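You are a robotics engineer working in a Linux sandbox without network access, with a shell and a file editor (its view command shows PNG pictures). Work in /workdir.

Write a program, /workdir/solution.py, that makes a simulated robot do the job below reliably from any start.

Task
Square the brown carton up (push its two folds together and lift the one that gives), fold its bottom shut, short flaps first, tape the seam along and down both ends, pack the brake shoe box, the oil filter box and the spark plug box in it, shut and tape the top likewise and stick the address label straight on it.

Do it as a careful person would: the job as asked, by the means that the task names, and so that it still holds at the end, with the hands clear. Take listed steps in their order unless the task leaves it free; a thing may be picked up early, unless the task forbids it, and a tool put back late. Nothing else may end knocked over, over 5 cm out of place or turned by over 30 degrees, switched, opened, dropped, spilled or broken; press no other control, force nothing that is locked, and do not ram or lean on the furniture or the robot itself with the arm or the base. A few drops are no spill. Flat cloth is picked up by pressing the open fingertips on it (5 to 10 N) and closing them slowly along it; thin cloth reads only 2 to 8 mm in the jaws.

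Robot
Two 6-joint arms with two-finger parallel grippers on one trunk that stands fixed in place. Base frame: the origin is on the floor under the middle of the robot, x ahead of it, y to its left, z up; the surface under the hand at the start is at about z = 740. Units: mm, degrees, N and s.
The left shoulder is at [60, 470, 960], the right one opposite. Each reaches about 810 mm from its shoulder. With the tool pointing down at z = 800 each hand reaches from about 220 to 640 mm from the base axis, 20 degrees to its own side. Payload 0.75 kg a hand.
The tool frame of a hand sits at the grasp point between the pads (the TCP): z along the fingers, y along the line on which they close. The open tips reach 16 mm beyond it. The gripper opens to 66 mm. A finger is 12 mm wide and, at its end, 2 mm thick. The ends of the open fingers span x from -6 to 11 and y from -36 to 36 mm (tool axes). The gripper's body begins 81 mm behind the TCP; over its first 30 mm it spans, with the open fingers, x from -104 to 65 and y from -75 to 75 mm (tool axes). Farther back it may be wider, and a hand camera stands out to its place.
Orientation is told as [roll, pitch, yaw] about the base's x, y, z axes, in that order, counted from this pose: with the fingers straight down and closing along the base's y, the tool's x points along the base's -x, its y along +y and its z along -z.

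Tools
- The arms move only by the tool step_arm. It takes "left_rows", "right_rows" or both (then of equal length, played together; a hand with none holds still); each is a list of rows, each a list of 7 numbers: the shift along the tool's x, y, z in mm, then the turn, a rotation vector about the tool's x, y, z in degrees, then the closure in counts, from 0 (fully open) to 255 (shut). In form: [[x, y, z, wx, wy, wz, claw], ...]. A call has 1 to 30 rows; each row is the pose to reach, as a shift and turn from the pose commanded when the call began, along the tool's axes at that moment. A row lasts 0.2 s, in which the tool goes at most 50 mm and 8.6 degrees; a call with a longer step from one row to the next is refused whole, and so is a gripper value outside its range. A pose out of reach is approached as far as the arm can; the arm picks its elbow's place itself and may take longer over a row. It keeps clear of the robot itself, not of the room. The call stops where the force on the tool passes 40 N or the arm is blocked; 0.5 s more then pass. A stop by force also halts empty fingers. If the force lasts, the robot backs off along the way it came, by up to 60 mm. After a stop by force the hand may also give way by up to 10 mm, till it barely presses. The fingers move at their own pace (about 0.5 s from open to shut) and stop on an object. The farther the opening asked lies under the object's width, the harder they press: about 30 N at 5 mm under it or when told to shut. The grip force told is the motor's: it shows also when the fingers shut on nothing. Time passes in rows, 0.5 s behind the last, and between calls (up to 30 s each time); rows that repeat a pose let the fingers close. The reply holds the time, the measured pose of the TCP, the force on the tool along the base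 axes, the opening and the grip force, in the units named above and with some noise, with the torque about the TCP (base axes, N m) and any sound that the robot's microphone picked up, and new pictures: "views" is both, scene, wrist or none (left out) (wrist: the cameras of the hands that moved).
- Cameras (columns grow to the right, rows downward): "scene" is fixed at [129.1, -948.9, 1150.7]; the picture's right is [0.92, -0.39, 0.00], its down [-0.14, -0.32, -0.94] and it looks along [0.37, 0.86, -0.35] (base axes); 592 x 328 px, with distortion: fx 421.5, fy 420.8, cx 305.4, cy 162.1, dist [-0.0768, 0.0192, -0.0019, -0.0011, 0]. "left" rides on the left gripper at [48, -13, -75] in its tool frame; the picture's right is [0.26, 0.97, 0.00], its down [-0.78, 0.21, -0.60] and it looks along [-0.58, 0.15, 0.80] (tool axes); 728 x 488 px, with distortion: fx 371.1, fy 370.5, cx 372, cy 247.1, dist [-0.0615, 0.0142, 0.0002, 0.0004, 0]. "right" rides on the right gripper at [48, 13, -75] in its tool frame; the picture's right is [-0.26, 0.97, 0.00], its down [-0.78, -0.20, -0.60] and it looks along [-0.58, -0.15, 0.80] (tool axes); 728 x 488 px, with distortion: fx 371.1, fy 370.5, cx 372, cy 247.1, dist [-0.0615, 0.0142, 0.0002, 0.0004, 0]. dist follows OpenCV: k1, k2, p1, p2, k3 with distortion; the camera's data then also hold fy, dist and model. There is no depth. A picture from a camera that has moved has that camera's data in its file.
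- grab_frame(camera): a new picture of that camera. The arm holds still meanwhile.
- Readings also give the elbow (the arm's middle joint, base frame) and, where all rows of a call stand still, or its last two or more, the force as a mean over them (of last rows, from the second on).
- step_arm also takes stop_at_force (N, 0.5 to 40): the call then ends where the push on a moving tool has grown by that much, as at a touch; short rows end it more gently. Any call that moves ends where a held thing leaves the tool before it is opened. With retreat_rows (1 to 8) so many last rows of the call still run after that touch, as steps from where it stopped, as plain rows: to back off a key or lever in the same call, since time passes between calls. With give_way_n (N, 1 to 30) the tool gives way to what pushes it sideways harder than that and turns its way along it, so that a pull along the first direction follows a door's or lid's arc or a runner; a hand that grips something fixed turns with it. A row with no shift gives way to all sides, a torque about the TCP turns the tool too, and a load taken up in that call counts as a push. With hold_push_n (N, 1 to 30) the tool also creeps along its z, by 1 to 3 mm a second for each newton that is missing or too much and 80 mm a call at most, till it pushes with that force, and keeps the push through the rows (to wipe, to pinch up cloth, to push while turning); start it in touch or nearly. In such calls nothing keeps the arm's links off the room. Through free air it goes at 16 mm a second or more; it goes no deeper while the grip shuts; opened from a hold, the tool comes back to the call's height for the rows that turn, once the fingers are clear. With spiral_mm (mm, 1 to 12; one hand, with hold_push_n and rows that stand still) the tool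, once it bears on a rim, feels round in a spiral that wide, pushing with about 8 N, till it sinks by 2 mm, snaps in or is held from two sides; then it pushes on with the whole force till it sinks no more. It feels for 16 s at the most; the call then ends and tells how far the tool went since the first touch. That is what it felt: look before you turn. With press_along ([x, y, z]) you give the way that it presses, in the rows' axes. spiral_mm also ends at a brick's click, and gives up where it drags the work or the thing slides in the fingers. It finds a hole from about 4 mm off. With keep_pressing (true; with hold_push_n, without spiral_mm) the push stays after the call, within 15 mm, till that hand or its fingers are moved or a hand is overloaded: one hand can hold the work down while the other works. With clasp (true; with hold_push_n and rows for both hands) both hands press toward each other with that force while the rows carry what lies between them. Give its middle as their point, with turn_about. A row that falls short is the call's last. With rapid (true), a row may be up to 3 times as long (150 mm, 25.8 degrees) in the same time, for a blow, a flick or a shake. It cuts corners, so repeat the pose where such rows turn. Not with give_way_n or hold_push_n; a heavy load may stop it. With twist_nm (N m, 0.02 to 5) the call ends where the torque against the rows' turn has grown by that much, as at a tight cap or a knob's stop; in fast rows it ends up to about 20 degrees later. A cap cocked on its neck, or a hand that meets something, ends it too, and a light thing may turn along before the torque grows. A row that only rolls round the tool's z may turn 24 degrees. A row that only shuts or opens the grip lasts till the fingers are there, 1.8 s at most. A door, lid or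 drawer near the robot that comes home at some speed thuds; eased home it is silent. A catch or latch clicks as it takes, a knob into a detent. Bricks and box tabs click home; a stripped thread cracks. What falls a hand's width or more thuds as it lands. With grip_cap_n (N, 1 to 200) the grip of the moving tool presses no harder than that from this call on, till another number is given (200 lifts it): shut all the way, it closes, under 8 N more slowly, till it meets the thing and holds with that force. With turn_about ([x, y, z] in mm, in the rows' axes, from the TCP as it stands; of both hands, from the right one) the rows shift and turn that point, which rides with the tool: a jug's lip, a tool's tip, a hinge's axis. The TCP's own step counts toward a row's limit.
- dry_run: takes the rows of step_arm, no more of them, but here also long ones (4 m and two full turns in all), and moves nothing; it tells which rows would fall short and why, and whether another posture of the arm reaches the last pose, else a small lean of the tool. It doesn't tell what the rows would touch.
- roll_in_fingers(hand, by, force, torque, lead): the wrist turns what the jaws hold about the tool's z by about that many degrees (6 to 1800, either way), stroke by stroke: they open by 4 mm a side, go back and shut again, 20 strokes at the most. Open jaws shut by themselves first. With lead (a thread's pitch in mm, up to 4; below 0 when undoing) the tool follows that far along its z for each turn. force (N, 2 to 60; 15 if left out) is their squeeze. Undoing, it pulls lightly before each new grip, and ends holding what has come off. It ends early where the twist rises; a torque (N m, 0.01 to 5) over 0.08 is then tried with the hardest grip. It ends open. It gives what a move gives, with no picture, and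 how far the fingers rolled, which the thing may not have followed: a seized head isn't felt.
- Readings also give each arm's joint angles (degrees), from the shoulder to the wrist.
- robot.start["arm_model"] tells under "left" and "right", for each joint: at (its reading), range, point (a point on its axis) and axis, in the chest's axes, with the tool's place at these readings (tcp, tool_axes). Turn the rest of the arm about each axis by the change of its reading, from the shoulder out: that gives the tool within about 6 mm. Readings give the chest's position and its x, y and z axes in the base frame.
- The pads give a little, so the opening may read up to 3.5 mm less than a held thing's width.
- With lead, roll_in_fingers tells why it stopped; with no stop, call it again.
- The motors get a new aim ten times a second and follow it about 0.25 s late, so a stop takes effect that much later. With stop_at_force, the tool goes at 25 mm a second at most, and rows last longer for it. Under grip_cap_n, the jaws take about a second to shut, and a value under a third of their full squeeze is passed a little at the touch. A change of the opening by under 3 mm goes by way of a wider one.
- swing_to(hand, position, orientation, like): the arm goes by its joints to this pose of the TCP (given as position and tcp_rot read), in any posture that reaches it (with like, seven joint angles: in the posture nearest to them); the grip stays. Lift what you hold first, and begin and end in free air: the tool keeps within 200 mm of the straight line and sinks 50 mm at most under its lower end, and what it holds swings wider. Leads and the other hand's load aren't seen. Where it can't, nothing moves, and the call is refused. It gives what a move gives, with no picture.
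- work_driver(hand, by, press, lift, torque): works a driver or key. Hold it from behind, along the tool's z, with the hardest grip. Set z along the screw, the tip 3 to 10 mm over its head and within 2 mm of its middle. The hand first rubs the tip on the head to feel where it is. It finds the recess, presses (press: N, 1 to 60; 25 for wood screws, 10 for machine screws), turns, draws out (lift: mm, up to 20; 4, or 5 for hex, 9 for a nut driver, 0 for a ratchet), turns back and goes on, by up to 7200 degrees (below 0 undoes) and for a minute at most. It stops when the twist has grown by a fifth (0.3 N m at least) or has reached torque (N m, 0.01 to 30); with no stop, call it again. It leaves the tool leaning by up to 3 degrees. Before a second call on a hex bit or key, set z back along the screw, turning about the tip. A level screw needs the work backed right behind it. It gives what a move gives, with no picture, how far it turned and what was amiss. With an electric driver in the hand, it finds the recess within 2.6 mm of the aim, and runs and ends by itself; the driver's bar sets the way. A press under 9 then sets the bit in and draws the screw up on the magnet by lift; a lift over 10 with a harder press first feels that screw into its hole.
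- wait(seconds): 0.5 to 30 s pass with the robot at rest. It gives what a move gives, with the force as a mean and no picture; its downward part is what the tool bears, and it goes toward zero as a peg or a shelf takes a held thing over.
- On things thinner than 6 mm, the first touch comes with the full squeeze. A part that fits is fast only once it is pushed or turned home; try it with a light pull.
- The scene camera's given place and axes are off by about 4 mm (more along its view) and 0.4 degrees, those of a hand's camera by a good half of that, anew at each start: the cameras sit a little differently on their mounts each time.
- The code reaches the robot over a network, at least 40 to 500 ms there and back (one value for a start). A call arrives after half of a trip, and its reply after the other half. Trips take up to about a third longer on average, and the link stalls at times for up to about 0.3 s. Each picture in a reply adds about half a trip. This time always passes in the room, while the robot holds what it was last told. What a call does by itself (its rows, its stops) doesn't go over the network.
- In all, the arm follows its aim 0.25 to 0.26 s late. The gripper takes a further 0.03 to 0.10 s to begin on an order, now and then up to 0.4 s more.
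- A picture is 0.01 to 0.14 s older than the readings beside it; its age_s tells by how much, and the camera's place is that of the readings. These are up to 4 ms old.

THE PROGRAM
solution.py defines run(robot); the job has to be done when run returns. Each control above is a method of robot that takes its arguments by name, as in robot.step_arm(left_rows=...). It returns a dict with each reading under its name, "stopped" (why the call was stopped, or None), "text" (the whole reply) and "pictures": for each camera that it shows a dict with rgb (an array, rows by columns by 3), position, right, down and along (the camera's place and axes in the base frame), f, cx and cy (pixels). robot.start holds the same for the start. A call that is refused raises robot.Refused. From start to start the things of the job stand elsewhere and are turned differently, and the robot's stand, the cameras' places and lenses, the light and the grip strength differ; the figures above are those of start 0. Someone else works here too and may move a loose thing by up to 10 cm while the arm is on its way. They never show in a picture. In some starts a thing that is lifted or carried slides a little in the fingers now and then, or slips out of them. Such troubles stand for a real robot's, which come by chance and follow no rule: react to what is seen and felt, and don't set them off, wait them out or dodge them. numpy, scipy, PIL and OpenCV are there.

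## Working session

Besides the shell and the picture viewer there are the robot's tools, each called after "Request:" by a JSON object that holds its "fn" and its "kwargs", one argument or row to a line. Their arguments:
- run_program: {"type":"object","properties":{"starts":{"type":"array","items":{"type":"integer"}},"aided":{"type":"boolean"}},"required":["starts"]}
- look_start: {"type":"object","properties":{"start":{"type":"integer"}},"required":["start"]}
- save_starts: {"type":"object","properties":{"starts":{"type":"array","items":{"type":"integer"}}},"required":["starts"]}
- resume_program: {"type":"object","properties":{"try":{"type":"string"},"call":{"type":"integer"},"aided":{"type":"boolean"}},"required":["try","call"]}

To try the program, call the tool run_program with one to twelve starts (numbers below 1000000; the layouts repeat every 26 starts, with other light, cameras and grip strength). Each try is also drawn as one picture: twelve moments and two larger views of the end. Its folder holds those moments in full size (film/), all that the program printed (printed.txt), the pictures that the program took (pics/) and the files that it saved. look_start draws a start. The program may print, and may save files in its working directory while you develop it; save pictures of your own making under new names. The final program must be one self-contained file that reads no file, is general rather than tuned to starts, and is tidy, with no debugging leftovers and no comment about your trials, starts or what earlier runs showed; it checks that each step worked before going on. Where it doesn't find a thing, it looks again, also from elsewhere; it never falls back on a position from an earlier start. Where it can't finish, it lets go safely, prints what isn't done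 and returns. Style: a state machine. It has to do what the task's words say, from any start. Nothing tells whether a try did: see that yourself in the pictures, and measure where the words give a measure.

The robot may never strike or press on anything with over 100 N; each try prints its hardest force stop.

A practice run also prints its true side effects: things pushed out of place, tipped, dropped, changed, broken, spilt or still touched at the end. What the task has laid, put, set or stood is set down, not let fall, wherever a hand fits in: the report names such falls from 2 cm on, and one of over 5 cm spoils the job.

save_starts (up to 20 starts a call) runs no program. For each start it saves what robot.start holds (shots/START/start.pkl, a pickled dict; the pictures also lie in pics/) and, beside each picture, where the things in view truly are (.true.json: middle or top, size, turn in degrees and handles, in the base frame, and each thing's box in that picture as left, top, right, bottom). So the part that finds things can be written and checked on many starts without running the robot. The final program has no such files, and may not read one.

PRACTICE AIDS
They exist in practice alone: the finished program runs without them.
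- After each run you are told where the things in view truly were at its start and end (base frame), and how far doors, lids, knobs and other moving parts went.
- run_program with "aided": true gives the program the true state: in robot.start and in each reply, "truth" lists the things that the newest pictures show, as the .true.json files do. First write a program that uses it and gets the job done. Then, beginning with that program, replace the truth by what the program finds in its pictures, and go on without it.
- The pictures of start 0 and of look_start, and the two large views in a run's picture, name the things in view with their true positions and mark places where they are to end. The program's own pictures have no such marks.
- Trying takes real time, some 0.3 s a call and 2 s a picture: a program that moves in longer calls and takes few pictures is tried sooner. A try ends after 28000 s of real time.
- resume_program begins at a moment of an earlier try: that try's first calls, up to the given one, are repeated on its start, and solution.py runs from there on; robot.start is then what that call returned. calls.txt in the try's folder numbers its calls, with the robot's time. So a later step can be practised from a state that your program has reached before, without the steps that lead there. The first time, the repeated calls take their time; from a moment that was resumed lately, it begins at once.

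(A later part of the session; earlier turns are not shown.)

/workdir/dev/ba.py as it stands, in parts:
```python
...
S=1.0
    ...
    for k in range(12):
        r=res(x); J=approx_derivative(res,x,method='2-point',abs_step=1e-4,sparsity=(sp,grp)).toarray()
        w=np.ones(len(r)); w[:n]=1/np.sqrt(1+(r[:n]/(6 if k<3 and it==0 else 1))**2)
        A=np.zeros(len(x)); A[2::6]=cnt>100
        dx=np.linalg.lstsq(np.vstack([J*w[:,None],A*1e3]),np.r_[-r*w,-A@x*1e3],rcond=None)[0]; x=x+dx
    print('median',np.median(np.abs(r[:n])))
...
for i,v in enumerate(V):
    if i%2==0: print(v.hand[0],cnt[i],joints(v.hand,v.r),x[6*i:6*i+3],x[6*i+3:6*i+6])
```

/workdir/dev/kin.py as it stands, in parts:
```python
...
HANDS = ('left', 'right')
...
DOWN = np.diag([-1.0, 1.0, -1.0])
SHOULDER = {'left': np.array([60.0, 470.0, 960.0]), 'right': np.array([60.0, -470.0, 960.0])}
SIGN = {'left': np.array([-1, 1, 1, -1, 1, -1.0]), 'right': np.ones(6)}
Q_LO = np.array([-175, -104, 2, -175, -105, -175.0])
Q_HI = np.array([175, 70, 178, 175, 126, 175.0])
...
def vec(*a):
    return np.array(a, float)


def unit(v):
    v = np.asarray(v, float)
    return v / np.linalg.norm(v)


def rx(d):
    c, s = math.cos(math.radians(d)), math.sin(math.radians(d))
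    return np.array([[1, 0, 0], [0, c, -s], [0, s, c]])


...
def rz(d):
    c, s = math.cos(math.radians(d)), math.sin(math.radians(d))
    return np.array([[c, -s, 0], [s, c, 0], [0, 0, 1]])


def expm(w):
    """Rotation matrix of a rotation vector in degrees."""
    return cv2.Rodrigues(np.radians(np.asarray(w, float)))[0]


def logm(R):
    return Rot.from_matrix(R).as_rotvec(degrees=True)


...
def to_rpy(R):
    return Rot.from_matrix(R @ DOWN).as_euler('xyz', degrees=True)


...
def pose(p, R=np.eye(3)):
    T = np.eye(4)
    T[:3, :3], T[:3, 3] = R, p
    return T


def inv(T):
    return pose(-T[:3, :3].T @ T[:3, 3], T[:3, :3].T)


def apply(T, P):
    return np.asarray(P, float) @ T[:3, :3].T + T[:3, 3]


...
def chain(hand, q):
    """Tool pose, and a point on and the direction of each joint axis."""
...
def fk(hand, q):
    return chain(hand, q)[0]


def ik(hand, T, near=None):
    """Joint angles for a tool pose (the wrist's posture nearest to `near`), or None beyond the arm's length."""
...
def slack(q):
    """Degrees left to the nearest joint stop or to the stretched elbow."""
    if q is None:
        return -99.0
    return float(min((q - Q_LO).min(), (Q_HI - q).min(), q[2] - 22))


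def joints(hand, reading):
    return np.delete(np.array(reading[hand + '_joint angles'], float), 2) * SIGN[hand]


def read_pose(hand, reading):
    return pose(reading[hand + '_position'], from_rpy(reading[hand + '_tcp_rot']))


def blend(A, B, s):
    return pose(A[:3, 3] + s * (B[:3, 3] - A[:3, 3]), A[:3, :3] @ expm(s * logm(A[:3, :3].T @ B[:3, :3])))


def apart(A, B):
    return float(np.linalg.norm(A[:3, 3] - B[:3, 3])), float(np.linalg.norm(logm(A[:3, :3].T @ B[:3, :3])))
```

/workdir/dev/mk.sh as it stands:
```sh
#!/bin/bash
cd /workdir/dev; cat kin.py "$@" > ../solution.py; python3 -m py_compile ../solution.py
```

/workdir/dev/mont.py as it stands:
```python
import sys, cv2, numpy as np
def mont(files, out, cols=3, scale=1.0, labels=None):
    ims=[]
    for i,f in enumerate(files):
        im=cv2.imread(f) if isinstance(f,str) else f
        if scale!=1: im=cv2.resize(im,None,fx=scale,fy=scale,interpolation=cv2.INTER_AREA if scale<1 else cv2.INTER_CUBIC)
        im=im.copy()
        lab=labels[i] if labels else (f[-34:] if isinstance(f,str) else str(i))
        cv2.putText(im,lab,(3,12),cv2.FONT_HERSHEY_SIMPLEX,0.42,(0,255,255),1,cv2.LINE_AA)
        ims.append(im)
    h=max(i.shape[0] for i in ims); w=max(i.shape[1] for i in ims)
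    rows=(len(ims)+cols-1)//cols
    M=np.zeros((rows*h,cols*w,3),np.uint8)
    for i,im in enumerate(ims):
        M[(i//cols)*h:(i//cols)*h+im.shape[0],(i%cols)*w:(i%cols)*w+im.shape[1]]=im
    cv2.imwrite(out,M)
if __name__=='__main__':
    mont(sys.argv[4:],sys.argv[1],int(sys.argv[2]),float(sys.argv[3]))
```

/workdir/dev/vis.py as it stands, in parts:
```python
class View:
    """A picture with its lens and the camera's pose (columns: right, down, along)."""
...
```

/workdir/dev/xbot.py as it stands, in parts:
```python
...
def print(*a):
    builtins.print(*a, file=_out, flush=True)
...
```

```bash
cd /workdir; ls runs; time python3 dev/ba.py runs/005_start11
```

```text
003_start2
004_start11
004_start33
004_start7
005_start11
005_start37
585 [ 932 1012 1142 1142 1004 1053 1193 1069 1259 1125 1144 1130  301 1033 1088 1109 1055  924 1170  616 1012 1296  178 1171  916  256  165  601  747    0 1110  621  380  666 1251 1209  258 1138  940
  524    0 1368 1449  471]
median 0.4286087784936612
600 [1054 1136 1185 1172 1116 1141 1301 1186 1393 1226 1172 1261  380 1201 1175 1173 1163 1038 1233  532 1097 1357   50 1175 1034  322  423  442  741    0 1279  837  334  287 1164 1264  577 1205 1138
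  487    0 1386 1493  360]
median 0.42888743083415903
l 1054 [-11.3   2.5 135.4 -65.9  43.8 111. ] [ 5.3 -0.  -2.5] [ 0.4 -1.9 -3.5]
l 1185 [ -65.3   14.4   92.4    3.2   46.3 -143.2] [-2.8 -5.1  4.6] [ 0.9 -1.4 -2.9]
l 1116 [-18.6 -13.2 145.9 -80.3  56.5   9.6] [-2.6  1.1 -1.1] [ 0.5 -2.4 -2.8]
l 1301 [-20.5  14.9  92.  -21.7  73.4 102.3] [ 7.8 -3.4  1.3] [ 0.6 -1.  -3.5]
l 1393 [-35.   26.8  67.7 -11.2  83.4  88.1] [ 6.8 -4.6  1.7] [ 0.5 -0.8 -3.2]
l 1172 [-72.2  35.3  68.6  11.7  74.3 -52.4] [-1.4 -0.6  2.7] [ 0.5 -1.1 -3.2]
l 380 [-40.2  22.3 104.4 -35.9  30.8 109. ] [ 6.  -5.8  2.3] [ 0.7 -1.5 -3.8]
l 1175 [-28.3  56.4  46.2 -56.4  89.5 -38.3] [-2.9 -4.4 -2.1] [-0.1 -2.3 -2.3]
l 1163 [-17.7  18.5 114.2 -76.2  69.  -43.8] [-4.4 -5.1  0.9] [ 0.5 -2.5 -2.6]
l 1233 [-68.7  33.7  86.9  35.9  76.6  15.1] [ 3.4 -4.3  5.2] [ 1.1  0.1 -3.2]
l 1097 [-29.7   5.9 134.6 -68.5  33.4  93.4] [ 3.1 -1.2 -1.5] [ 0.4 -2.  -3.5]
r 50 [ 48.4 -32.6 146.9  -9.5  35.9  -7.7] [ 6.1  1.  -7.1] [-2.7 -4.5  5. ]
r 1034 [  61.4    5.   134.6 -157.6    4.1 -106.1] [-8.8  3.4 -4.7] [-2.5 -4.4  5.3]
r 423 [ 72.1  20.6 103.4 -26.5  43.3  96.1] [ 0.2 -0.6 12. ] [-3.3 -2.2  6.5]
r 741 [ 59.1  22.6 105.5 -46.7  50.7 -63.4] [-2.8 10.6  0.7] [-3.1 -1.9  5.3]
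r 1279 [ 61.   14.9  94.8 -12.8  70.9   5.8] [ 3.1  4.  -0.8] [-1.8 -2.6  5. ]
r 334 [ 43.2  -9.9 139.5  29.7  22.7   5.7] [ 0.1 -0.8 -3.6] [-2.3 -3.9  5.6]
r 1164 [ 76.5  24.8  88.3 -35.4  79.7   5.9] [2.8 3.8 3.5] [-1.9 -1.8  5. ]
r 577 [  36.7    0.   128.7  -15.5   14.3 -116. ] [-3.5  9.3  0.9] [-3.7 -2.7  5.5]
r 1138 [ 39.3   7.2 112.9  26.3  44.6  18.3] [-0.5 -1.1 -6.5] [-2.2 -3.8  5.2]
r 0 [ 76.1  40.7  40.4 -20.9 104.2 135. ] [ 0.  0. -0.] [-0.  0. -0.]
r 1493 [58.3 29.5 72.1  4.8 84.1 32.2] [ 1.   0.1 -5.5] [-1.  -3.   4.6]
real	4m43.694s
user	3m57.790s
sys	1m13.604s
```

```bash
cd /workdir; sed -i 's|dx=np.linalg.lstsq(np.vstack(\[J\*w\[:,None\],A\*1e3\]),np.r_\[-r\*w,-A@x\*1e3\],rcond=None)\[0\]; x=x+dx|Jw=J.multiply(w[:,None]).tocsr(); x=x+np.linalg.solve((Jw.T@Jw).toarray()+1e4*np.outer(A,A),-Jw.T@(r*w)-1e4*A*(A@x))|; s|sparsity=(sp,grp)).toarray()|sparsity=(sp,grp))|; s|if i%2==0: print|if 0: print|' dev/ba.py; export OMP_NUM_THREADS=1; (time python3 dev/ba.py runs/005_start37) 2>&1 | tail -5
cat > dev/fitcal.py <<'E'
import sys,pickle
exec(open('/workdir/dev/kin.py').read())
np.set_printoptions(suppress=True, precision=2, linewidth=200)
def grav(h,q):
    T,P,A=chain(h,q)
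    ms=[(0.8,(P[1]+P[2])/2,1),(0.75,(P[2]+P[3])/2,2),(1.0,apply(T,[-5,0,-120]),5)]
    tau=np.zeros(6)
    for m,c,last in ms:
        for j in range(last+1): tau[j]+=A[j]@np.cross((c-P[j])/1000,[0,0,-9.81*m])
    return tau
def run(D,use,verbose=True):
    names=['off','cam','base','sag','lash']
    size=dict(off=6,cam=6,base=6,sag=6,lash=6)
    n=sum(size[u] for u in use)
    def split(x,h):
        k=4+(0 if h=='left' else n); o={u:np.zeros(size[u]) for u in names}
        for u in use: o[u]=x[k:k+size[u]]; k+=size[u]
        return o
    for d in D: d['tau']=grav(d['hand'],d['q']); d['mount']=inv(d['tool'])@d['T']
    def res(x,raw=False):
        out=[]; G=pose([x[0],x[1],0],rz(x[2]))
        for d in D:
            h=d['hand']; o=split(x,h); S=pose(SHOULDER[h])
            q=d['q']+o['off']+o['sag']*d['tau']+o['lash']*np.tanh(d['tau']/0.05)
            T=S@pose(o['base'][:3],expm(o['base'][3:]))@inv(S)@fk(h,q)@inv(fk(h,d['q']))@d['tool']@d['mount']@pose(o['cam'][:3],expm(o['cam'][3:]))
            E=G@d['E']; E[:3,3]=vec(400,0,740)+(E[:3,3]-vec(400,0,740))*(1+x[3]/100)
            out.append(np.r_[E[:3,3]-T[:3,3],3*logm(E[:3,:3]@T[:3,:3].T)])
        if raw: return np.array(out)
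        pr=[x[:4]*0.001]
        for h in HANDS:
            o=split(x,h); pr+=[o['off']*.05,o['cam']*[.5,.5,.5,3,3,3],o['base']*[.3,.3,.3,.5,.5,.5],o['sag']*.1,o['lash']*.3]
        return np.concatenate(out+pr)
    s=least_squares(res,np.zeros(4+2*n),loss='soft_l1',f_scale=1.5,max_nfev=15)
    r=res(s.x,True); print(use,'median abs',np.median(np.abs(r),0)/[1,1,1,3,3,3],'gauge',s.x[:4])
    if verbose:
        for h in HANDS:
            o=split(s.x,h)
            for u in use: print('   ',h,u,o[u])
    return r
for f in sys.argv[1:]:
    D=[d for d in pickle.load(open(f+'/ba.pkl','rb')) if d['n']>500]
    print(f,len(D))
    run(D,['off','cam'],False); run(D,['off','cam','sag']); run(D,['off','cam','sag','lash']); run(D,['off','cam','sag','base'],False)
E
time python3 dev/fitcal.py runs/005_start11 runs/005_start37
```

```text
median 0.3464328464036157

real	2m45.946s
user	2m35.837s
sys	0m21.786s
runs/005_start11 33
['off', 'cam'] median abs [0.57 0.46 0.5  0.08 0.07 0.07] gauge [ 0.34 -0.77  0.6  -0.42]
['off', 'cam', 'sag'] median abs [0.52 0.39 0.55 0.07 0.06 0.09] gauge [ 0.7  -0.77  0.65 -0.27]
    left off [-0.31 -0.06  0.46  1.11  0.28  2.14]
    left cam [ 1.27 -1.16 -0.7  -0.22 -0.1  -0.1 ]
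    left sag [-0.    0.03 -0.25  0.23  0.22  2.41]
    right off [ 1.24  0.93 -0.37 -3.44 -0.1  -3.34]
    right cam [ 1.56  0.9   4.06 -0.2   0.14  0.06]
    right sag [-0.   -0.05 -0.13  0.03 -0.16  1.15]
['off', 'cam', 'sag', 'lash'] median abs [0.54 0.41 0.55 0.07 0.06 0.07] gauge [ 0.7  -0.78  0.65 -0.26]
    left off [-0.32 -0.05  0.48  1.12  0.28  2.14]
    left cam [ 1.27 -1.15 -0.71 -0.22 -0.1  -0.11]
    left sag [-0.    0.03 -0.26  0.23 -0.04 -0.34]
    left lash [ 0.   -0.    0.01 -0.    0.09  0.18]
    right off [ 1.24  0.89 -0.3  -3.43 -0.1  -3.34]
    right cam [ 1.57  0.87  4.08 -0.2   0.14  0.06]
    right sag [-0.   -0.05 -0.14 -0.22 -0.14 -0.09]
    right lash [ 0.    0.02 -0.01  0.09 -0.    0.09]
['off', 'cam', 'sag', 'base'] median abs [0.42 0.42 0.39 0.08 0.09 0.09] gauge [ 0.98 -0.47  0.67 -0.71]
runs/005_start37 35
['off', 'cam'] median abs [0.46 0.47 0.69 0.07 0.12 0.07] gauge [-1.96  5.42 -0.6   0.45]
['off', 'cam', 'sag'] median abs [0.51 0.52 0.7  0.08 0.09 0.09] gauge [-1.96  5.4  -0.6   0.61]
    left off [-0.53 -0.02  0.14  1.07  0.3   2.6 ]
    left cam [-0.12  0.23 -4.26  0.02 -0.02 -0.01]
    left sag [ 0.    0.03 -0.16  0.3   0.3   3.32]
    right off [ 1.35  0.11  0.22 -3.38 -0.14 -2.84]
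    right cam [-0.51  0.86  0.86 -0.24  0.14  0.12]
    right sag [-0.    0.04 -0.19 -0.05  0.07  2.3 ]
['off', 'cam', 'sag', 'lash'] median abs [0.54 0.51 0.66 0.08 0.1  0.09] gauge [-1.96  5.41 -0.6   0.61]
    left off [-0.52 -0.02  0.12  1.06  0.3   2.62]
    left cam [-0.13  0.19 -4.31  0.04 -0.02 -0.01]
    left sag [ 0.    0.03 -0.15  0.62  0.41  0.43]
    left lash [-0.   -0.    0.   -0.12 -0.03  0.24]
    right off [ 1.35  0.1   0.37 -3.37 -0.13 -2.85]
    right cam [-0.51  0.83  0.86 -0.23  0.14  0.12]
    right sag [-0.    0.04 -0.23 -0.28 -0.13 -0.34]
    right lash [0.   0.   0.01 0.08 0.06 0.18]
['off', 'cam', 'sag', 'base'] median abs [0.39 0.62 0.32 0.05 0.1  0.1 ] gauge [-0.85  5.42 -0.57  0.33]
real	1m4.509s
user	1m3.548s
sys	0m0.251s
```

```bash
cd /workdir
cat > dev/fitsag.py <<'E'
import sys,pickle
exec(open('/workdir/dev/kin.py').read())
np.set_printoptions(suppress=True, precision=2, linewidth=200)
for run in ['runs/005_start11','runs/005_start37','runs/004_start7']:
  L=pickle.load(open(run+'/log.pkl','rb'))
  for h in HANDS:
    X=[];Y=[];TT=[]
    for i,r in enumerate(L):
        if r['tag']=='cal' and h in r['pictures']:
            q=joints(h,r); qc=ik(h,r['cmd'][h],q); T,P,A=chain(h,q)
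            F=np.array(r[h+'_force']); M=np.array(r[h+'_wrist_torque'])
            tau=np.array([A[j]@(np.cross((T[:3,3]-P[j])/1000,F)+M) for j in range(6)])
            g=[[A[j]@np.cross((c-P[j])/1000,[0,0,-9.81]) if j<=last else 0 for j in range(6)] for c,last in (((P[1]+P[2])/2,1),((P[2]+P[3])/2,2),(apply(T,[0,0,-120]),5))]
            X.append(g);Y.append(q-qc);TT.append(tau)
    X,Y,TT=map(np.array,(X,Y,TT))
    print(run,h,'mean dq',Y.mean(0),'sd',Y.std(0),'tau rms',np.sqrt((TT**2).mean(0)))
    for j in range(6):
        g=0.8*X[:,0,j]+0.75*X[:,1,j]+1.0*X[:,2,j]
        A=np.c_[TT[:,j],g]; c=np.linalg.lstsq(A,Y[:,j],rcond=None)[0]
        if h=='right':print('   j',j,'deg/Nm',c,'res',(Y[:,j]-A@c).std().round(2),'g rms',g.std().round(2),g.mean().round(2))
E
python3 dev/fitsag.py
```

```text
runs/005_start11 left mean dq [0.01 0.98 0.35 0.12 0.02 0.06] sd [0.24 0.52 0.44 0.4  0.22 0.43] tau rms [0.85 0.78 1.94 0.25 1.4  0.07]
runs/005_start11 right mean dq [-0.02  1.02  0.34  0.17  0.15 -0.14] sd [0.29 0.57 0.43 0.46 0.21 0.5 ] tau rms [0.82 0.72 2.15 0.26 1.45 0.09]
   j 0 deg/Nm [0.06 0.  ] res 0.28 g rms 0.0 0.0
   j 1 deg/Nm [0.09 0.15] res 0.59 g rms 1.77 6.41
   j 2 deg/Nm [0.17 0.1 ] res 0.22 g rms 0.24 3.71
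   j 3 deg/Nm [0.1  0.86] res 0.41 g rms 0.26 0.07
   j 4 deg/Nm [-0.03  0.6 ] res 0.15 g rms 0.23 0.04
   j 5 deg/Nm [2.52 0.  ] res 0.46 g rms 0.0 0.0
runs/005_start37 left mean dq [-0.01  0.97  0.36  0.14  0.06 -0.01] sd [0.23 0.53 0.4  0.35 0.21 0.41] tau rms [0.83 0.79 2.24 0.34 1.47 0.07]
runs/005_start37 right mean dq [-0.02  1.02  0.37  0.25  0.06 -0.24] sd [0.31 0.58 0.41 0.55 0.18 0.62] tau rms [0.76 0.74 2.14 0.29 1.37 0.1 ]
   j 0 deg/Nm [0.13 0.  ] res 0.29 g rms 0.0 0.0
   j 1 deg/Nm [0.14 0.14] res 0.6 g rms 1.77 6.41
   j 2 deg/Nm [0.18 0.1 ] res 0.14 g rms 0.24 3.71
   j 3 deg/Nm [-0.26  0.94] res 0.51 g rms 0.26 0.07
   j 4 deg/Nm [-0.03  0.32] res 0.16 g rms 0.23 0.04
   j 5 deg/Nm [3.67 0.  ] res 0.52 g rms 0.0 -0.0
runs/004_start7 left mean dq [0.01 1.01 0.35 0.13 0.12 0.01] sd [0.24 0.54 0.54 0.4  0.27 0.48] tau rms [0.99 0.74 2.21 0.34 1.59 0.08]
runs/004_start7 right mean dq [-0.02  0.94  0.44 -0.04  0.04  0.07] sd [0.25 0.54 0.51 0.47 0.19 0.58] tau rms [0.78 0.59 2.42 0.32 1.55 0.1 ]
   j 0 deg/Nm [0.09 0.  ] res 0.24 g rms 0.0 0.0
   j 1 deg/Nm [-0.72  0.18] res 0.48 g rms 1.76 6.44
   j 2 deg/Nm [0.2  0.11] res 0.15 g rms 0.24 3.7
   j 3 deg/Nm [-0.21  0.93] res 0.39 g rms 0.27 0.06
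   j 4 deg/Nm [-0.05  0.45] res 0.12 g rms 0.22 0.02
   j 5 deg/Nm [4.03 0.  ] res 0.42 g rms 0.0 -0.0
```

```bash
cd /workdir; cat > dev/fitsag.py <<'E'
import sys,pickle
exec(open('/workdir/dev/kin.py').read())
np.set_printoptions(suppress=True, precision=3, linewidth=200)
for run in ['runs/005_start11','runs/005_start37','runs/004_start7']:
  L=pickle.load(open(run+'/log.pkl','rb'))
  X=[];Y=[];S=[]
  for h in HANDS:
    for i,r in enumerate(L):
        if r['tag']=='cal' and h in r['pictures']:
            q=joints(h,r); qc=ik(h,r['cmd'][h],q); T,P,A=chain(h,q)
            g=[[A[j]@np.cross((c-P[j])/1000,[0,0,-9.81]) if j<=last else 0 for j in range(6)] for c,last in (((P[1]+P[2])/2,1),((P[2]+P[3])/2,2),(apply(T,[0,0,-120]),5))]
            X.append(g);Y.append(q-qc);S.append(qc-joints(h,L[i-2]))
  X,Y,S=map(np.array,(X,Y,S))
  print(run)
  for j in range(6):
        m=np.abs(S[:,j])>3
        g=0.8*X[:,0,j]+0.75*X[:,1,j]+1.0*X[:,2,j]; s=np.sign(S[:,j])
        A=np.c_[g,s][m]; c=np.linalg.lstsq(A,Y[m,j],rcond=None)[0]
        A2=np.c_[g,s,s*abs(g),np.ones(len(g))][m]; c2=np.linalg.lstsq(A2,Y[m,j],rcond=None)[0]
        print('   j',j,'g,sign',c,'res',(Y[m,j]-A@c).std().round(2),c2,(Y[m,j]-A2@c2).std().round(2))
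E
python3 dev/fitsag.py
```

```text
runs/005_start11
   j 0 g,sign [ 0.    -0.238] res 0.1 [ 0.    -0.239  0.     0.027] 0.1
   j 1 g,sign [ 0.154 -0.595] res 0.13 [ 0.151 -0.143 -0.07   0.082] 0.07
   j 2 g,sign [ 0.107 -0.407] res 0.13 [ 0.181 -0.062 -0.091 -0.283] 0.12
   j 3 g,sign [1.121 0.095] res 0.38 [ 0.35   0.235 -1.151  0.041] 0.36
   j 4 g,sign [ 0.494 -0.102] res 0.14 [ 0.505 -0.079 -0.059  0.068] 0.14
   j 5 g,sign [ 0.    -0.268] res 0.4 [ 0.    -0.267 -0.    -0.046] 0.4
runs/005_start37
   j 0 g,sign [ 0.    -0.253] res 0.1 [ 0.    -0.253  0.     0.013] 0.1
   j 1 g,sign [ 0.154 -0.593] res 0.14 [ 0.169 -0.153 -0.071 -0.038] 0.08
   j 2 g,sign [ 0.109 -0.386] res 0.12 [ 0.029 -0.002 -0.106  0.287] 0.11
   j 3 g,sign [ 0.701 -0.108] res 0.4 [ 1.015 -0.284  1.04   0.149] 0.38
   j 4 g,sign [ 0.359 -0.07 ] res 0.15 [ 0.365 -0.025 -0.196  0.041] 0.15
   j 5 g,sign [-0.    -0.293] res 0.42 [-0.    -0.29  -0.    -0.145] 0.42
runs/004_start7
   j 0 g,sign [ 0.    -0.226] res 0.09 [ 0.    -0.227  0.     0.013] 0.09
   j 1 g,sign [ 0.152 -0.598] res 0.14 [ 0.141 -0.174 -0.064  0.134] 0.1
   j 2 g,sign [ 0.116 -0.489] res 0.17 [ 0.197 -0.158 -0.088 -0.309] 0.16
   j 3 g,sign [ 0.316 -0.299] res 0.28 [ 0.484 -0.343  0.283 -0.025] 0.28
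   j 4 g,sign [ 0.27  -0.146] res 0.15 [ 0.295 -0.151  0.067  0.061] 0.15
   j 5 g,sign [-0.    -0.378] res 0.39 [-0.    -0.381 -0.     0.054] 0.39
```

```bash
cd /workdir; cat > dev/mot.py <<'E'

# Servo model, per joint: sag (degrees per N m of weight), friction at rest and its growth with the load.
SAG = vec(0, 0.154, 0.11, 0.6, 0.4, 0)
STICK = vec(0.24, 0.15, 0.10, 0.30, 0.12, 0.42)
STICK_LOAD = vec(0, 0.07, 0.085, 0.1, 0.06, 0.5)
FLEX = vec(0, 0.03, -0.2, 0, 0, 0)
OPEN, SHUT = 0, 255


class Trouble(Exception):
    """A step did not work."""


class Arm:
    """One arm: turns true tool poses into commands, allowing for joint offsets, sag and friction."""

    def __init__(self, hand, reading):
        self.hand = hand
        self.offset = np.zeros(6)
        self.mount = np.eye(4)
        self.load = (0.0, np.zeros(3))
        self.way = np.zeros(6)
        self.bias = np.zeros(6)
        self.grip = OPEN if reading[hand + '_gripper_width'] > 60 else SHUT
        self.take(reading)
        self.adopt()

    def take(self, reading):
        self.read = read_pose(self.hand, reading)
        q = ik(self.hand, self.read, joints(self.hand, reading))
        self.q_read = joints(self.hand, reading) if q is None else q
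        self.width = reading[self.hand + '_gripper_width']
        self.force = np.array(reading[self.hand + '_force'], float)

    def adopt(self):
        """Takes the pose that the arm is in as its goal."""
        self.sent, self.q, self.goal = self.read.copy(), self.true_joints(self.q_read), self.actual
        self.way, self.bias, self.synced = np.zeros(6), np.zeros(6), False

    def weight(self, q):
        T, P, A = chain(self.hand, q)
        tau = np.zeros(6)
        for mass, at, n in ((0.8, (P[1] + P[2]) / 2, 2), (0.75, (P[2] + P[3]) / 2, 3),
                            (1.0, apply(T, (0, 0, -120)), 6), (self.load[0], apply(T, self.load[1]), 6)):
            d = at - P[:n]
            tau[:n] += 0.00981 * mass * (A[:n, 1] * d[:, 0] - A[:n, 0] * d[:, 1])
        return tau

    def true_joints(self, q_read, offset=None):
        return q_read + (self.offset if offset is None else offset) + FLEX * self.weight(q_read)

    @property
    def actual(self):
        return fk(self.hand, self.true_joints(self.q_read))

    def command(self, q, way):
        tau = self.weight(q)
        return q - self.offset - (FLEX + SAG) * tau + way * (STICK + STICK_LOAD * np.abs(tau)) + self.bias

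    def reaches(self, poses, start=None, margin=1.5):
        """The last joint angles if the arm can pass through all poses in turn, else None."""
        q = self.q if start is None else start
        for T in poses:
            q = ik(self.hand, T, q)
            if q is None or slack(q - self.offset) < margin:
                return None
        return q


class Body:
    """Both arms and the cameras."""

    def __init__(self, robot):
        self.robot = robot
        self.last = robot.start
        self.arm = {h: Arm(h, robot.start) for h in HANDS}
        self.left, self.right = self.arm['left'], self.arm['right']
        self.scene_fix = np.eye(4)

    def note(self, reply):
        if 'left_position' in reply:
            self.last = reply
            for arm in self.arm.values():
                arm.take(reply)
        return reply

    def move(self, left=None, right=None, grips=None, speed=30.0, turn=6.0, hold=0, **options):
        """Plays lists of true tool poses, the two hands in step. Speeds are per row."""
        plan = {h: [p] if isinstance(p, np.ndarray) else list(p) for h, p in (('left', left), ('right', right))
                if p is not None}
        for h, grip in (grips or {}).items():
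            self.arm[h].grip = grip
            plan.setdefault(h, [self.arm[h].goal])
        count = max(len(p) for p in plan.values())
        poses, before = {h: [] for h in plan}, {h: self.arm[h].goal for h in plan}
        for i in range(count):
            target = {h: p[min(i, len(p) - 1)] for h, p in plan.items()}
            gaps = np.array([apart(before[h], target[h]) for h in plan]) / (speed, turn)
            n = max(1, math.ceil(gaps.max() - 1e-6))
            for h in plan:
                poses[h] += [blend(before[h], target[h], (k + 1) / n) for k in range(n)]
            before = target
        steps = {}
        for h in plan:
            arm, steps[h] = self.arm[h], []
            q, way, turning = arm.q, arm.way.copy(), arm.q.copy()
            for T in poses[h] + poses[h][-1:] * hold:
                q = ik(h, T, q)
                if q is None or slack(q - arm.offset) < 0.5:
                    raise Trouble(f'the {h} arm does not reach {np.round(T[:3, 3])} {np.round(to_rpy(T[:3, :3]))} {q}')
                moved = np.abs(q - turning) > 0.06
                way = np.where(moved, np.sign(q - turning), way)
                turning = np.where(moved, q, turning)
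                steps[h].append((T, q, way, fk(h, np.clip(arm.command(q, way), Q_LO + 0.1, Q_HI - 0.1))))
        return self.send(steps, options)

    def send(self, steps, options):
        spread = {h: [] for h in steps}
        before = {h: self.arm[h].sent for h in steps}
        for row in zip(*steps.values()):
            gaps = np.array([apart(before[h], s[3]) for h, s in zip(steps, row)]) / (49.0, 8.4)
            n = max(1, math.ceil(gaps.max()))
            for h, s in zip(steps, row):
                spread[h] += [s[:3] + (blend(before[h], s[3], (k + 1) / n),) for k in range(n)]
                before[h] = s[3]
        total = len(next(iter(spread.values())))
        size = math.ceil(total / math.ceil(total / 30))
        for first in range(0, total, size):
            rows = {}
            for h, s in spread.items():
                local = [inv(self.arm[h].sent) @ step[3] for step in s[first:first + size]]
                rows[h + '_rows'] = [[*map(float, D[:3, 3]), *map(float, logm(D[:3, :3])), self.arm[h].grip]
                                     for D in local]
            reply = self.note(self.robot.step_arm(**rows, **options))
            for h, s in spread.items():
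                arm = self.arm[h]
                if reply['stopped']:
                    arm.adopt()
                else:
                    arm.goal, arm.q, arm.way, arm.sent = s[first:first + size][-1]
            if reply['stopped']:
                return False
        return True

    def swing(self, hand, T, q=None):
        """Goes to a pose by the joints; this also ties the command to a known pose."""
        arm = self.arm[hand]
        if q is None:
            q = ik(hand, T, arm.q)
            if slack(q) < 2:
                q = ik(hand, T)
        if slack(q) < 1:
            raise Trouble(f'the {hand} arm does not reach {np.round(T[:3, 3])}')
        arm.bias = np.zeros(6)
        way = np.where(np.abs(q - arm.q) > 0.06, np.sign(q - arm.q), arm.way)
        qc = np.clip(arm.command(q, way), Q_LO + 0.1, Q_HI - 0.1)
        sent = fk(hand, qc)
        try:
            reply = self.note(self.robot.swing_to(
                hand=hand, position=[float(a) for a in sent[:3, 3]], orientation=[float(a) for a in to_rpy(sent[:3, :3])],
                like=[float(a) for a in np.insert(qc * SIGN[hand], 2, 0)]))
        except self.robot.Refused as why:
            raise Trouble(f'the {hand} arm cannot swing: {why}')
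        if reply['stopped']:
            arm.adopt()
            return False
        arm.goal, arm.q, arm.way, arm.sent, arm.synced = T.copy(), q, way, sent, True
        return True

    def settle(self, *hands, within=1.2):
        """Takes out what is left of the error in free air."""
        for _ in range(3):
            steps = {}
            for h in hands:
                arm = self.arm[h]
                off, turned = apart(arm.actual, arm.goal)
                if off > within or turned > within * 0.7:
                    error = arm.q - arm.true_joints(arm.q_read)
                    big = np.abs(error) > 0.05
                    same = big & (np.sign(error) == arm.way)
                    arm.bias = arm.bias + np.where(same | (big & (np.abs(error) > 0.4)), error, 0)
                    way = np.where(big, np.sign(error), arm.way)
                    steps[h] = [(arm.goal, arm.q, way, fk(h, arm.command(arm.q, way)))]
            if not steps:
                return
            self.send(steps, {})

    def grasp(self, **grips):
        self.move(grips=grips, hold=2)

    def look(self, camera):
        return self.placed(camera, self.note(self.robot.grab_frame(camera=camera))['pictures'][camera])

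    def placed(self, camera, picture):
        """The picture, with its camera where it truly is."""
        view = View(picture)
        view.camera, view.told = camera, view.T.copy()
        if camera == 'scene':
            view.T = view.told @ self.scene_fix
        else:
            arm = self.arm[camera]
            view.q_read, view.local, view.width = arm.q_read.copy(), inv(arm.read) @ view.told, arm.width
            view.tool = arm.actual
            view.T = view.tool @ view.local @ arm.mount
        return view

E
cat > dev/xb.py <<'E'
import pickle, time, builtins, traceback
np.set_printoptions(suppress=True, precision=1, linewidth=220)
_out = open('out.txt', 'w')
def print(*a):
    builtins.print(*a, file=_out, flush=True)
CAL11 = dict(left=([-.31,-.06,.46,1.11,.28,2.14],[1.27,-1.16,-.7,-.22,-.1,-.1]), right=([1.24,.93,-.37,-3.44,-.1,-3.34],[1.56,.9,4.06,-.2,.14,.06]))
class XB(Body):
    def __init__(s, robot, cal=CAL11):
        s.truth = {}; s.now = {}; s.views = []; s.calls = 0
        super().__init__(robot)
        for h, (o, m) in (cal or {}).items():
            s.arm[h].offset = vec(*o); s.arm[h].mount = pose(m[:3], expm(m[3:])); s.arm[h].adopt()
        s.note(robot.start); s.calls = 0
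    def note(s, r):
        s.calls += 1
        if r.get('pictures'):
            s.now = {t['name'].replace('brown carton ', ''): t for t in r.get('truth', [])}
            s.truth.update(s.now)
        if r.get('stopped'): print('STOPPED', r['stopped'])
        for k in r:
            if 'sound' in k or 'hear' in k: print('SOUND', k, r[k])
        return super().note(r)
    def show(s, tag='', hs=HANDS):
        t = f"#{s.calls} {tag} t={s.last['t']:.0f}"
        for h in hs:
            a = s.arm[h]; A = a.actual
            t += f" | {h[0]} {A[:3,3].round()} e{A[:3,3]-a.goal[:3,3]} {logm(A[:3,:3]@a.goal[:3,:3].T)} F{a.force.round()} w{a.width}"
        print(t.replace('. ', ' ').replace('.]', ']').replace('  ', ' ').replace('  ', ' '))
    def angles(s):
        print('    ', ' '.join(f"{k.replace(' flap','').replace(' bottom','B').replace(' top','T').replace(' wall','W')}={t['now']:.0f}" for k, t in sorted(s.now.items()) if 'now' in t), *[f"{k[:9]} {t['centre']} y{t['yaw']:.0f} t{t['tilt']}" for k, t in s.now.items() if k in ('brown carton','red tape gun')])
    def look(s, camera='scene'):
        v = super().look(camera); v.truth = dict(s.now); v.call = s.calls; v.arms = {h: (s.arm[h].actual, s.arm[h].width) for h in HANDS}
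        s.views.append(dict(v.__dict__)); s.angles(); return v
    def save(s):
        pickle.dump(s.views, open('views.pkl', 'wb'))
    def sync(s):
        for h in HANDS: s.swing(h, s.arm[h].goal)
def run(robot):
    b = XB(robot)
    try: exp(b)
    except Exception: print(traceback.format_exc())
    b.save()
E
cat > dev/e_gun.py <<'E'
def camat(b, h, pos, target, right):
    """tool pose that puts the camera at pos with target seen in the free upper middle of the picture"""
    z = unit(vec(*target) - vec(*pos)); x = unit(vec(*right) - z*(z@vec(*right)))
    C = pose(pos, np.column_stack([x, np.cross(z, x), z]) @ rx(-14))
    return C @ inv(b.local[h])
def exp(b):
    b.local = {h: b.placed(h, b.robot.start['pictures'][h]).local for h in HANDS}
    b.sync(); b.show('sync')
    G = pose([464,-426,740], rz(10)); nose = apply(G, [130, 0, 30]); mid = apply(G, [0,0,30])
    for pos, tgt, right in [(apply(G,[0,0,380]), mid, [1,0,0]), (apply(G,[130,0,190]), nose, [0,1,0]), (apply(G,[125,0,190]), nose, [1,0,0]), (apply(G,[-70,0,230]), apply(G,[-70,0,30]), [1,0,0]),
                            (apply(G,[120,140,130]), nose, [1,0,0]), (apply(G,[120,-140,130]), nose, [-1,0,0]), (apply(G,[180,110,150]), nose, [1,-0.6,0]),
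                            (apply(G,[-50,-170,140]), apply(G,[-50,0,30]), [-1,0,0]), (apply(G,[-60,170,140]), apply(G,[-60,0,30]), [1,0,0]), (apply(G,[170,-80,150]), nose, [-1,-0.6,0])]:
        T = camat(b, 'right', pos, tgt, right)
        q = ik('right', T)
        if slack(q) < 2: print('no', pos, q); continue
        up = b.right.goal.copy(); up[2,3] = 950; 
        if b.right.reaches([up]) is not None: b.move(right=up)
        T2 = T.copy(); T2[2,3] = max(930, T[2,3])
        if slack(ik('right',T2)) > 2: b.swing('right', T2, ik('right',T2)); b.move(right=T)
        else: b.swing('right', T, q)
        b.show('at', ['right']); b.settle('right'); b.show('settled', ['right']); b.look('right')
    b.move(right=pose([440,-330,950], b.right.goal[:3,:3]))
    b.swing('right', pose([400,-330,800], DOWN), ik('right', pose([400,-330,800], DOWN))); b.grasp(right=SHUT)
    for z in [770, 762, 758, 755, 752, 749, 746, 743, 740, 735, 745, 755, 765]:
        b.move(right=pose([400,-330,z], DOWN), speed=5, hold=1); b.show(f'z{z}', ['right'])
    b.move(right=pose([400,-330,850], DOWN))
E
dev/mk.sh vis.py mot.py xb.py e_gun.py
```

```text
(no output)
```

Request:
{"fn": "run_program", "kwargs": {
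  "starts": [11]
}}

```text
start 11: the program ran to its end; ended at 105 s after 76 calls; force stops 1, the hardest at 43 N; side effects: none; picture: runs/006_start11/film.png
truly, at the start (base frame, mm): brown carton middle [440.0, -25.0, 742.0], turned -90.0 degrees; brake shoe box middle [375.0, 225.0, 757.0], turned 0.0 degrees; brown carton inside top [395.0, -25.0, 818.0], turned -90.0 degrees; oil filter box middle [446.0, 360.0, 760.0], turned 148.0 degrees; spark plug box middle [341.0, 160.0, 752.0], turned 167.0 degrees; address label middle [545.0, 220.0, 815.0], turned -90.0 degrees; brown carton front bottom flap middle [351.0, -25.0, 742.0], turned to 0.0 degrees (shut 90.0, open 0.0); brown carton back bottom flap middle [351.0, -175.0, 751.0], turned to 0.0 degrees (shut 90.0, open 0.0); brown carton left bottom flap middle [355.0, 10.0, 748.0], turned to 0.0 degrees (shut 90.0, open 0.0); brown carton back wall middle [440.0, -175.0, 751.0], turned to 178.0 degrees (shut 90.0, open 0.0); brown carton left wall middle [440.0, 10.0, 748.0], turned to 2.0 degrees (shut 90.0, open 0.0); label feeder middle [571.0, 220.0, 777.0], turned -90.0 degrees; brown carton front top flap middle [529.0, -25.0, 742.0], turned to 0.0 degrees (shut 90.0, open 0.0); brown carton left top flap middle [525.0, 10.0, 748.0], turned to 0.0 degrees (shut 90.0, open 0.0); brown carton back top flap middle [529.0, -175.0, 751.0], turned to 0.0 degrees (shut 90.0, open 0.0); red tape gun middle [464.0, -426.0, 769.0], turned 10.0 degrees
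truly, at the end (base frame, mm): brown carton middle [440.0, -25.0, 742.0], turned -90.0 degrees; brake shoe box middle [375.0, 225.0, 757.0], turned 0.0 degrees; brown carton inside top [395.0, -25.0, 818.0], turned -90.0 degrees; oil filter box middle [446.0, 360.0, 760.0], turned 148.0 degrees; spark plug box middle [341.0, 160.0, 752.0], turned 167.0 degrees; address label middle [545.0, 220.0, 815.0], turned -90.0 degrees; red tape gun middle [464.0, -426.0, 769.0], turned 10.0 degrees; brown carton right wall middle [440.0, -210.0, 744.0], turned to 2.0 degrees (shut 90.0, open 0.0); brown carton right bottom flap middle [355.0, -210.0, 744.0], turned to -0.0 degrees (shut 90.0, open 0.0); brown carton back wall middle [440.0, -175.0, 751.0], turned to 178.0 degrees (shut 90.0, open 0.0); brown carton back bottom flap middle [351.0, -175.0, 751.0], turned to 0.0 degrees (shut 90.0, open 0.0); brown carton back top flap middle [529.0, -175.0, 751.0], turned to 0.0 degrees (shut 90.0, open 0.0); brown carton front bottom flap middle [351.0, -25.0, 742.0], turned to 0.0 degrees (shut 90.0, open 0.0); label feeder middle [571.0, 220.0, 777.0], turned -90.0 degrees; brown carton front top flap middle [529.0, -25.0, 742.0], turned to 0.0 degrees (shut 90.0, open 0.0); brown carton left wall middle [440.0, 10.0, 748.0], turned to 2.0 degrees (shut 90.0, open 0.0)
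truly, parts that move: brown carton front bottom flap turns from 90 (shut) to 0 (open) degrees: 0 at the start, 0 to 0 on the way, 0 at the end; brown carton back bottom flap turns from 90 (shut) to 0 (open) degrees: 0 at the start, 0 to 0 on the way, 0 at the end; brown carton left bottom flap turns from 90 (shut) to 0 (open) degrees: 0 at the start, 0 to 0 on the way, 0 at the end; brown carton back wall turns from 90 (shut) to 0 (open) degrees: 178 at the start, 178 to 178 on the way, 178 at the end; brown carton left wall turns from 90 (shut) to 0 (open) degrees: 2 at the start, 2 to 2 on the way, 2 at the end; brown carton front top flap turns from 90 (shut) to 0 (open) degrees: 0 at the start, 0 to 0 on the way, 0 at the end; brown carton left top flap turns from 90 (shut) to 0 (open) degrees: 0 at the start, 0 to 0 on the way, 0 at the end; brown carton back top flap turns from 90 (shut) to 0 (open) degrees: 0 at the start, 0 to 0 on the way, 0 at the end
```

```bash
cd /workdir; R=$(ls -d runs/* | tail -1); grep -v '^ *$' $R/out.txt; python3 dev/mont.py view/a.png 3 0.9 $(ls $R/pics/*_right.png | tail -n +2)
```

```text
#2 sync t=2 | l [ 419 306 1058] e[-0.4 0.4 0.1] [0.1 0.1 0 ] F[ 2 -0 -0] w66.0 | r [ 347 -82 1017] e[ 0.4 -0.1 -0.1] [-0.1 -0.1 -0 ] F[3 4 1] w66.0
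#5 at t=6 | r [ 463 -442 1033] e[-1.4 0.9 0.2] [0.1 0.2 0.1] F[ 8 -0 1] w66.0
#8 settled t=9 | r [ 465 -444 1031] e[ 0.6 -1.4 -1 ] [-0.2 0.1 -0.1] F[ 9 -3 2] w66.0
no [ 592.  -403.4  930. ] None
#12 at t=14 | r [ 589 -420 843] e[-0.9 0.4 0.8] [-0 -0.2 0.3] F[ 2 -1 2] w66.0
#13 settled t=15 | r [ 590 -420 842] e[-0.1 1.1 0.1] [ 0.2 -0.1 0.1] F[-11 1 1] w66.0
#17 at t=20 | r [ 397 -457 883] e[ 1.2 -1.6 1 ] [ 0.3 -0 0.2] F[2 1 2] w66.0
#19 settled t=22 | r [ 396 -455 882] e[ 0 -0.1 -0.5] [-0.2 -0.3 -0.2] F[ 3 -2 -3] w66.0
#23 at t=28 | r [ 575 -345 832] e[-1 1.6 -0.6] [-0 -0.3 0.1] F[ 1 -0 2] w66.0
#26 settled t=31 | r [ 576 -349 835] e[ 0.3 -2.1 1.8] [-0.2 -0 -0.4] F[-0 -2 -4] w66.0
#30 at t=38 | r [ 600 -464 833] e[ 1.2 -1.9 -0.4] [-0 0.1 -0.1] F[ 1 -0 3] w66.0
#33 settled t=41 | r [ 600 -461 833] e[ 0.9 0.9 -0.1] [ 0.2 -0 0.1] F[-5 1 2] w66.0
#37 at t=48 | r [ 602 -357 842] e[ 1.1 -0.1 2.3] [ 0.2 -0 0.1] F[3 1 2] w66.0
#40 settled t=52 | r [ 601 -355 841] e[-0.1 2.1 0.7] [0.4 0.1 0.2] F[ 4 1 -3] w66.0
#43 at t=58 | r [ 429 -519 849] e[-2 1.4 2.8] [ 0.1 -0.3 -0 ] F[1 0 2] w66.0
#45 settled t=60 | r [ 432 -520 846] e[ 0.5 -0.1 -0.7] [0.2 0.1 0.2] F[ 4 -2 -3] w66.0
#49 at t=67 | r [ 390 -351 848] e[1.2 0.4 1 ] [ 0.2 -0.2 0.4] F[-0 1 2] w66.0
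#52 settled t=70 | r [ 389 -350 847] e[ 0.4 0.7 -0 ] [ 0.1 -0.1 0.1] F[ 0 0 -5] w66.0
#55 at t=76 | r [ 606 -421 830] e[-0.6 1 0.7] [0 0.1 0.1] F[-16 0 0] w66.0
#58 settled t=79 | r [ 605 -422 830] e[-1.1 -0.2 0.3] [ 0.2 0.5 -0.2] F[-0 0 -2] w66.0
#63 z770 t=89 | r [ 401 -331 771] e[ 0.5 -0.6 0.8] [-0.3 0.2 -0 ] F[ 1 -1 4] w0.0
#64 z762 t=90 | r [ 400 -331 762] e[ 0.3 -0.6 -0.5] [-0.2 0.3 -0.1] F[-1 -1 3] w0.0
#65 z758 t=92 | r [ 401 -331 758] e[ 0.6 -0.6 0.2] [-0.3 0.1 -0.2] F[ 2 -0 3] w0.0
#66 z755 t=93 | r [ 400 -331 756] e[ 0.4 -0.5 0.6] [-0.3 0.1 -0.2] F[ 1 -1 3] w0.0
#67 z752 t=94 | r [ 400 -331 753] e[ 0.3 -0.7 1.2] [-0.3 0.2 -0.1] F[ 0 -0 3] w0.0
#68 z749 t=95 | r [ 400 -331 752] e[ 0.3 -0.5 3.4] [-0.3 0.1 -0 ] F[-1 -1 12] w0.0
#69 z746 t=96 | r [ 400 -331 752] e[ 0.4 -0.6 6.3] [-0.3 0.1 -0 ] F[-8 -4 22] w0.0
#70 z743 t=97 | r [ 401 -331 752] e[ 0.5 -0.6 9.2] [-0.3 0.1 -0 ] F[-9 -5 28] w0.0
#71 z740 t=98 | r [ 401 -331 752] e[ 0.5 -0.6 12.2] [-0.3 0.1 -0 ] F[-12 -5 33] w0.0
STOPPED stopped in row 2 (right hand): the force on the tool passed its limit at 43 N (the readings are from after the stop); the commanded pose is now the measured one
#72 z735 t=100 | r [ 401 -332 753] e[0 0 0] [0 0 0] F[-2 -1 6] w0.0
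#73 z745 t=101 | r [ 402 -330 752] e[ 1.7 -0.2 7.5] [ 0.2 -0.3 -0.1] F[-3 -3 16] w0.5
#74 z755 t=102 | r [ 404 -329 761] e[3.7 1.2 5.6] [ 0.5 -0.8 -0.2] F[ 4 1 -5] w0.0
#75 z765 t=104 | r [ 404 -328 771] e[3.8 1.7 6.1] [ 0.6 -0.9 -0 ] F[ 6 0 -5] w0.0
```

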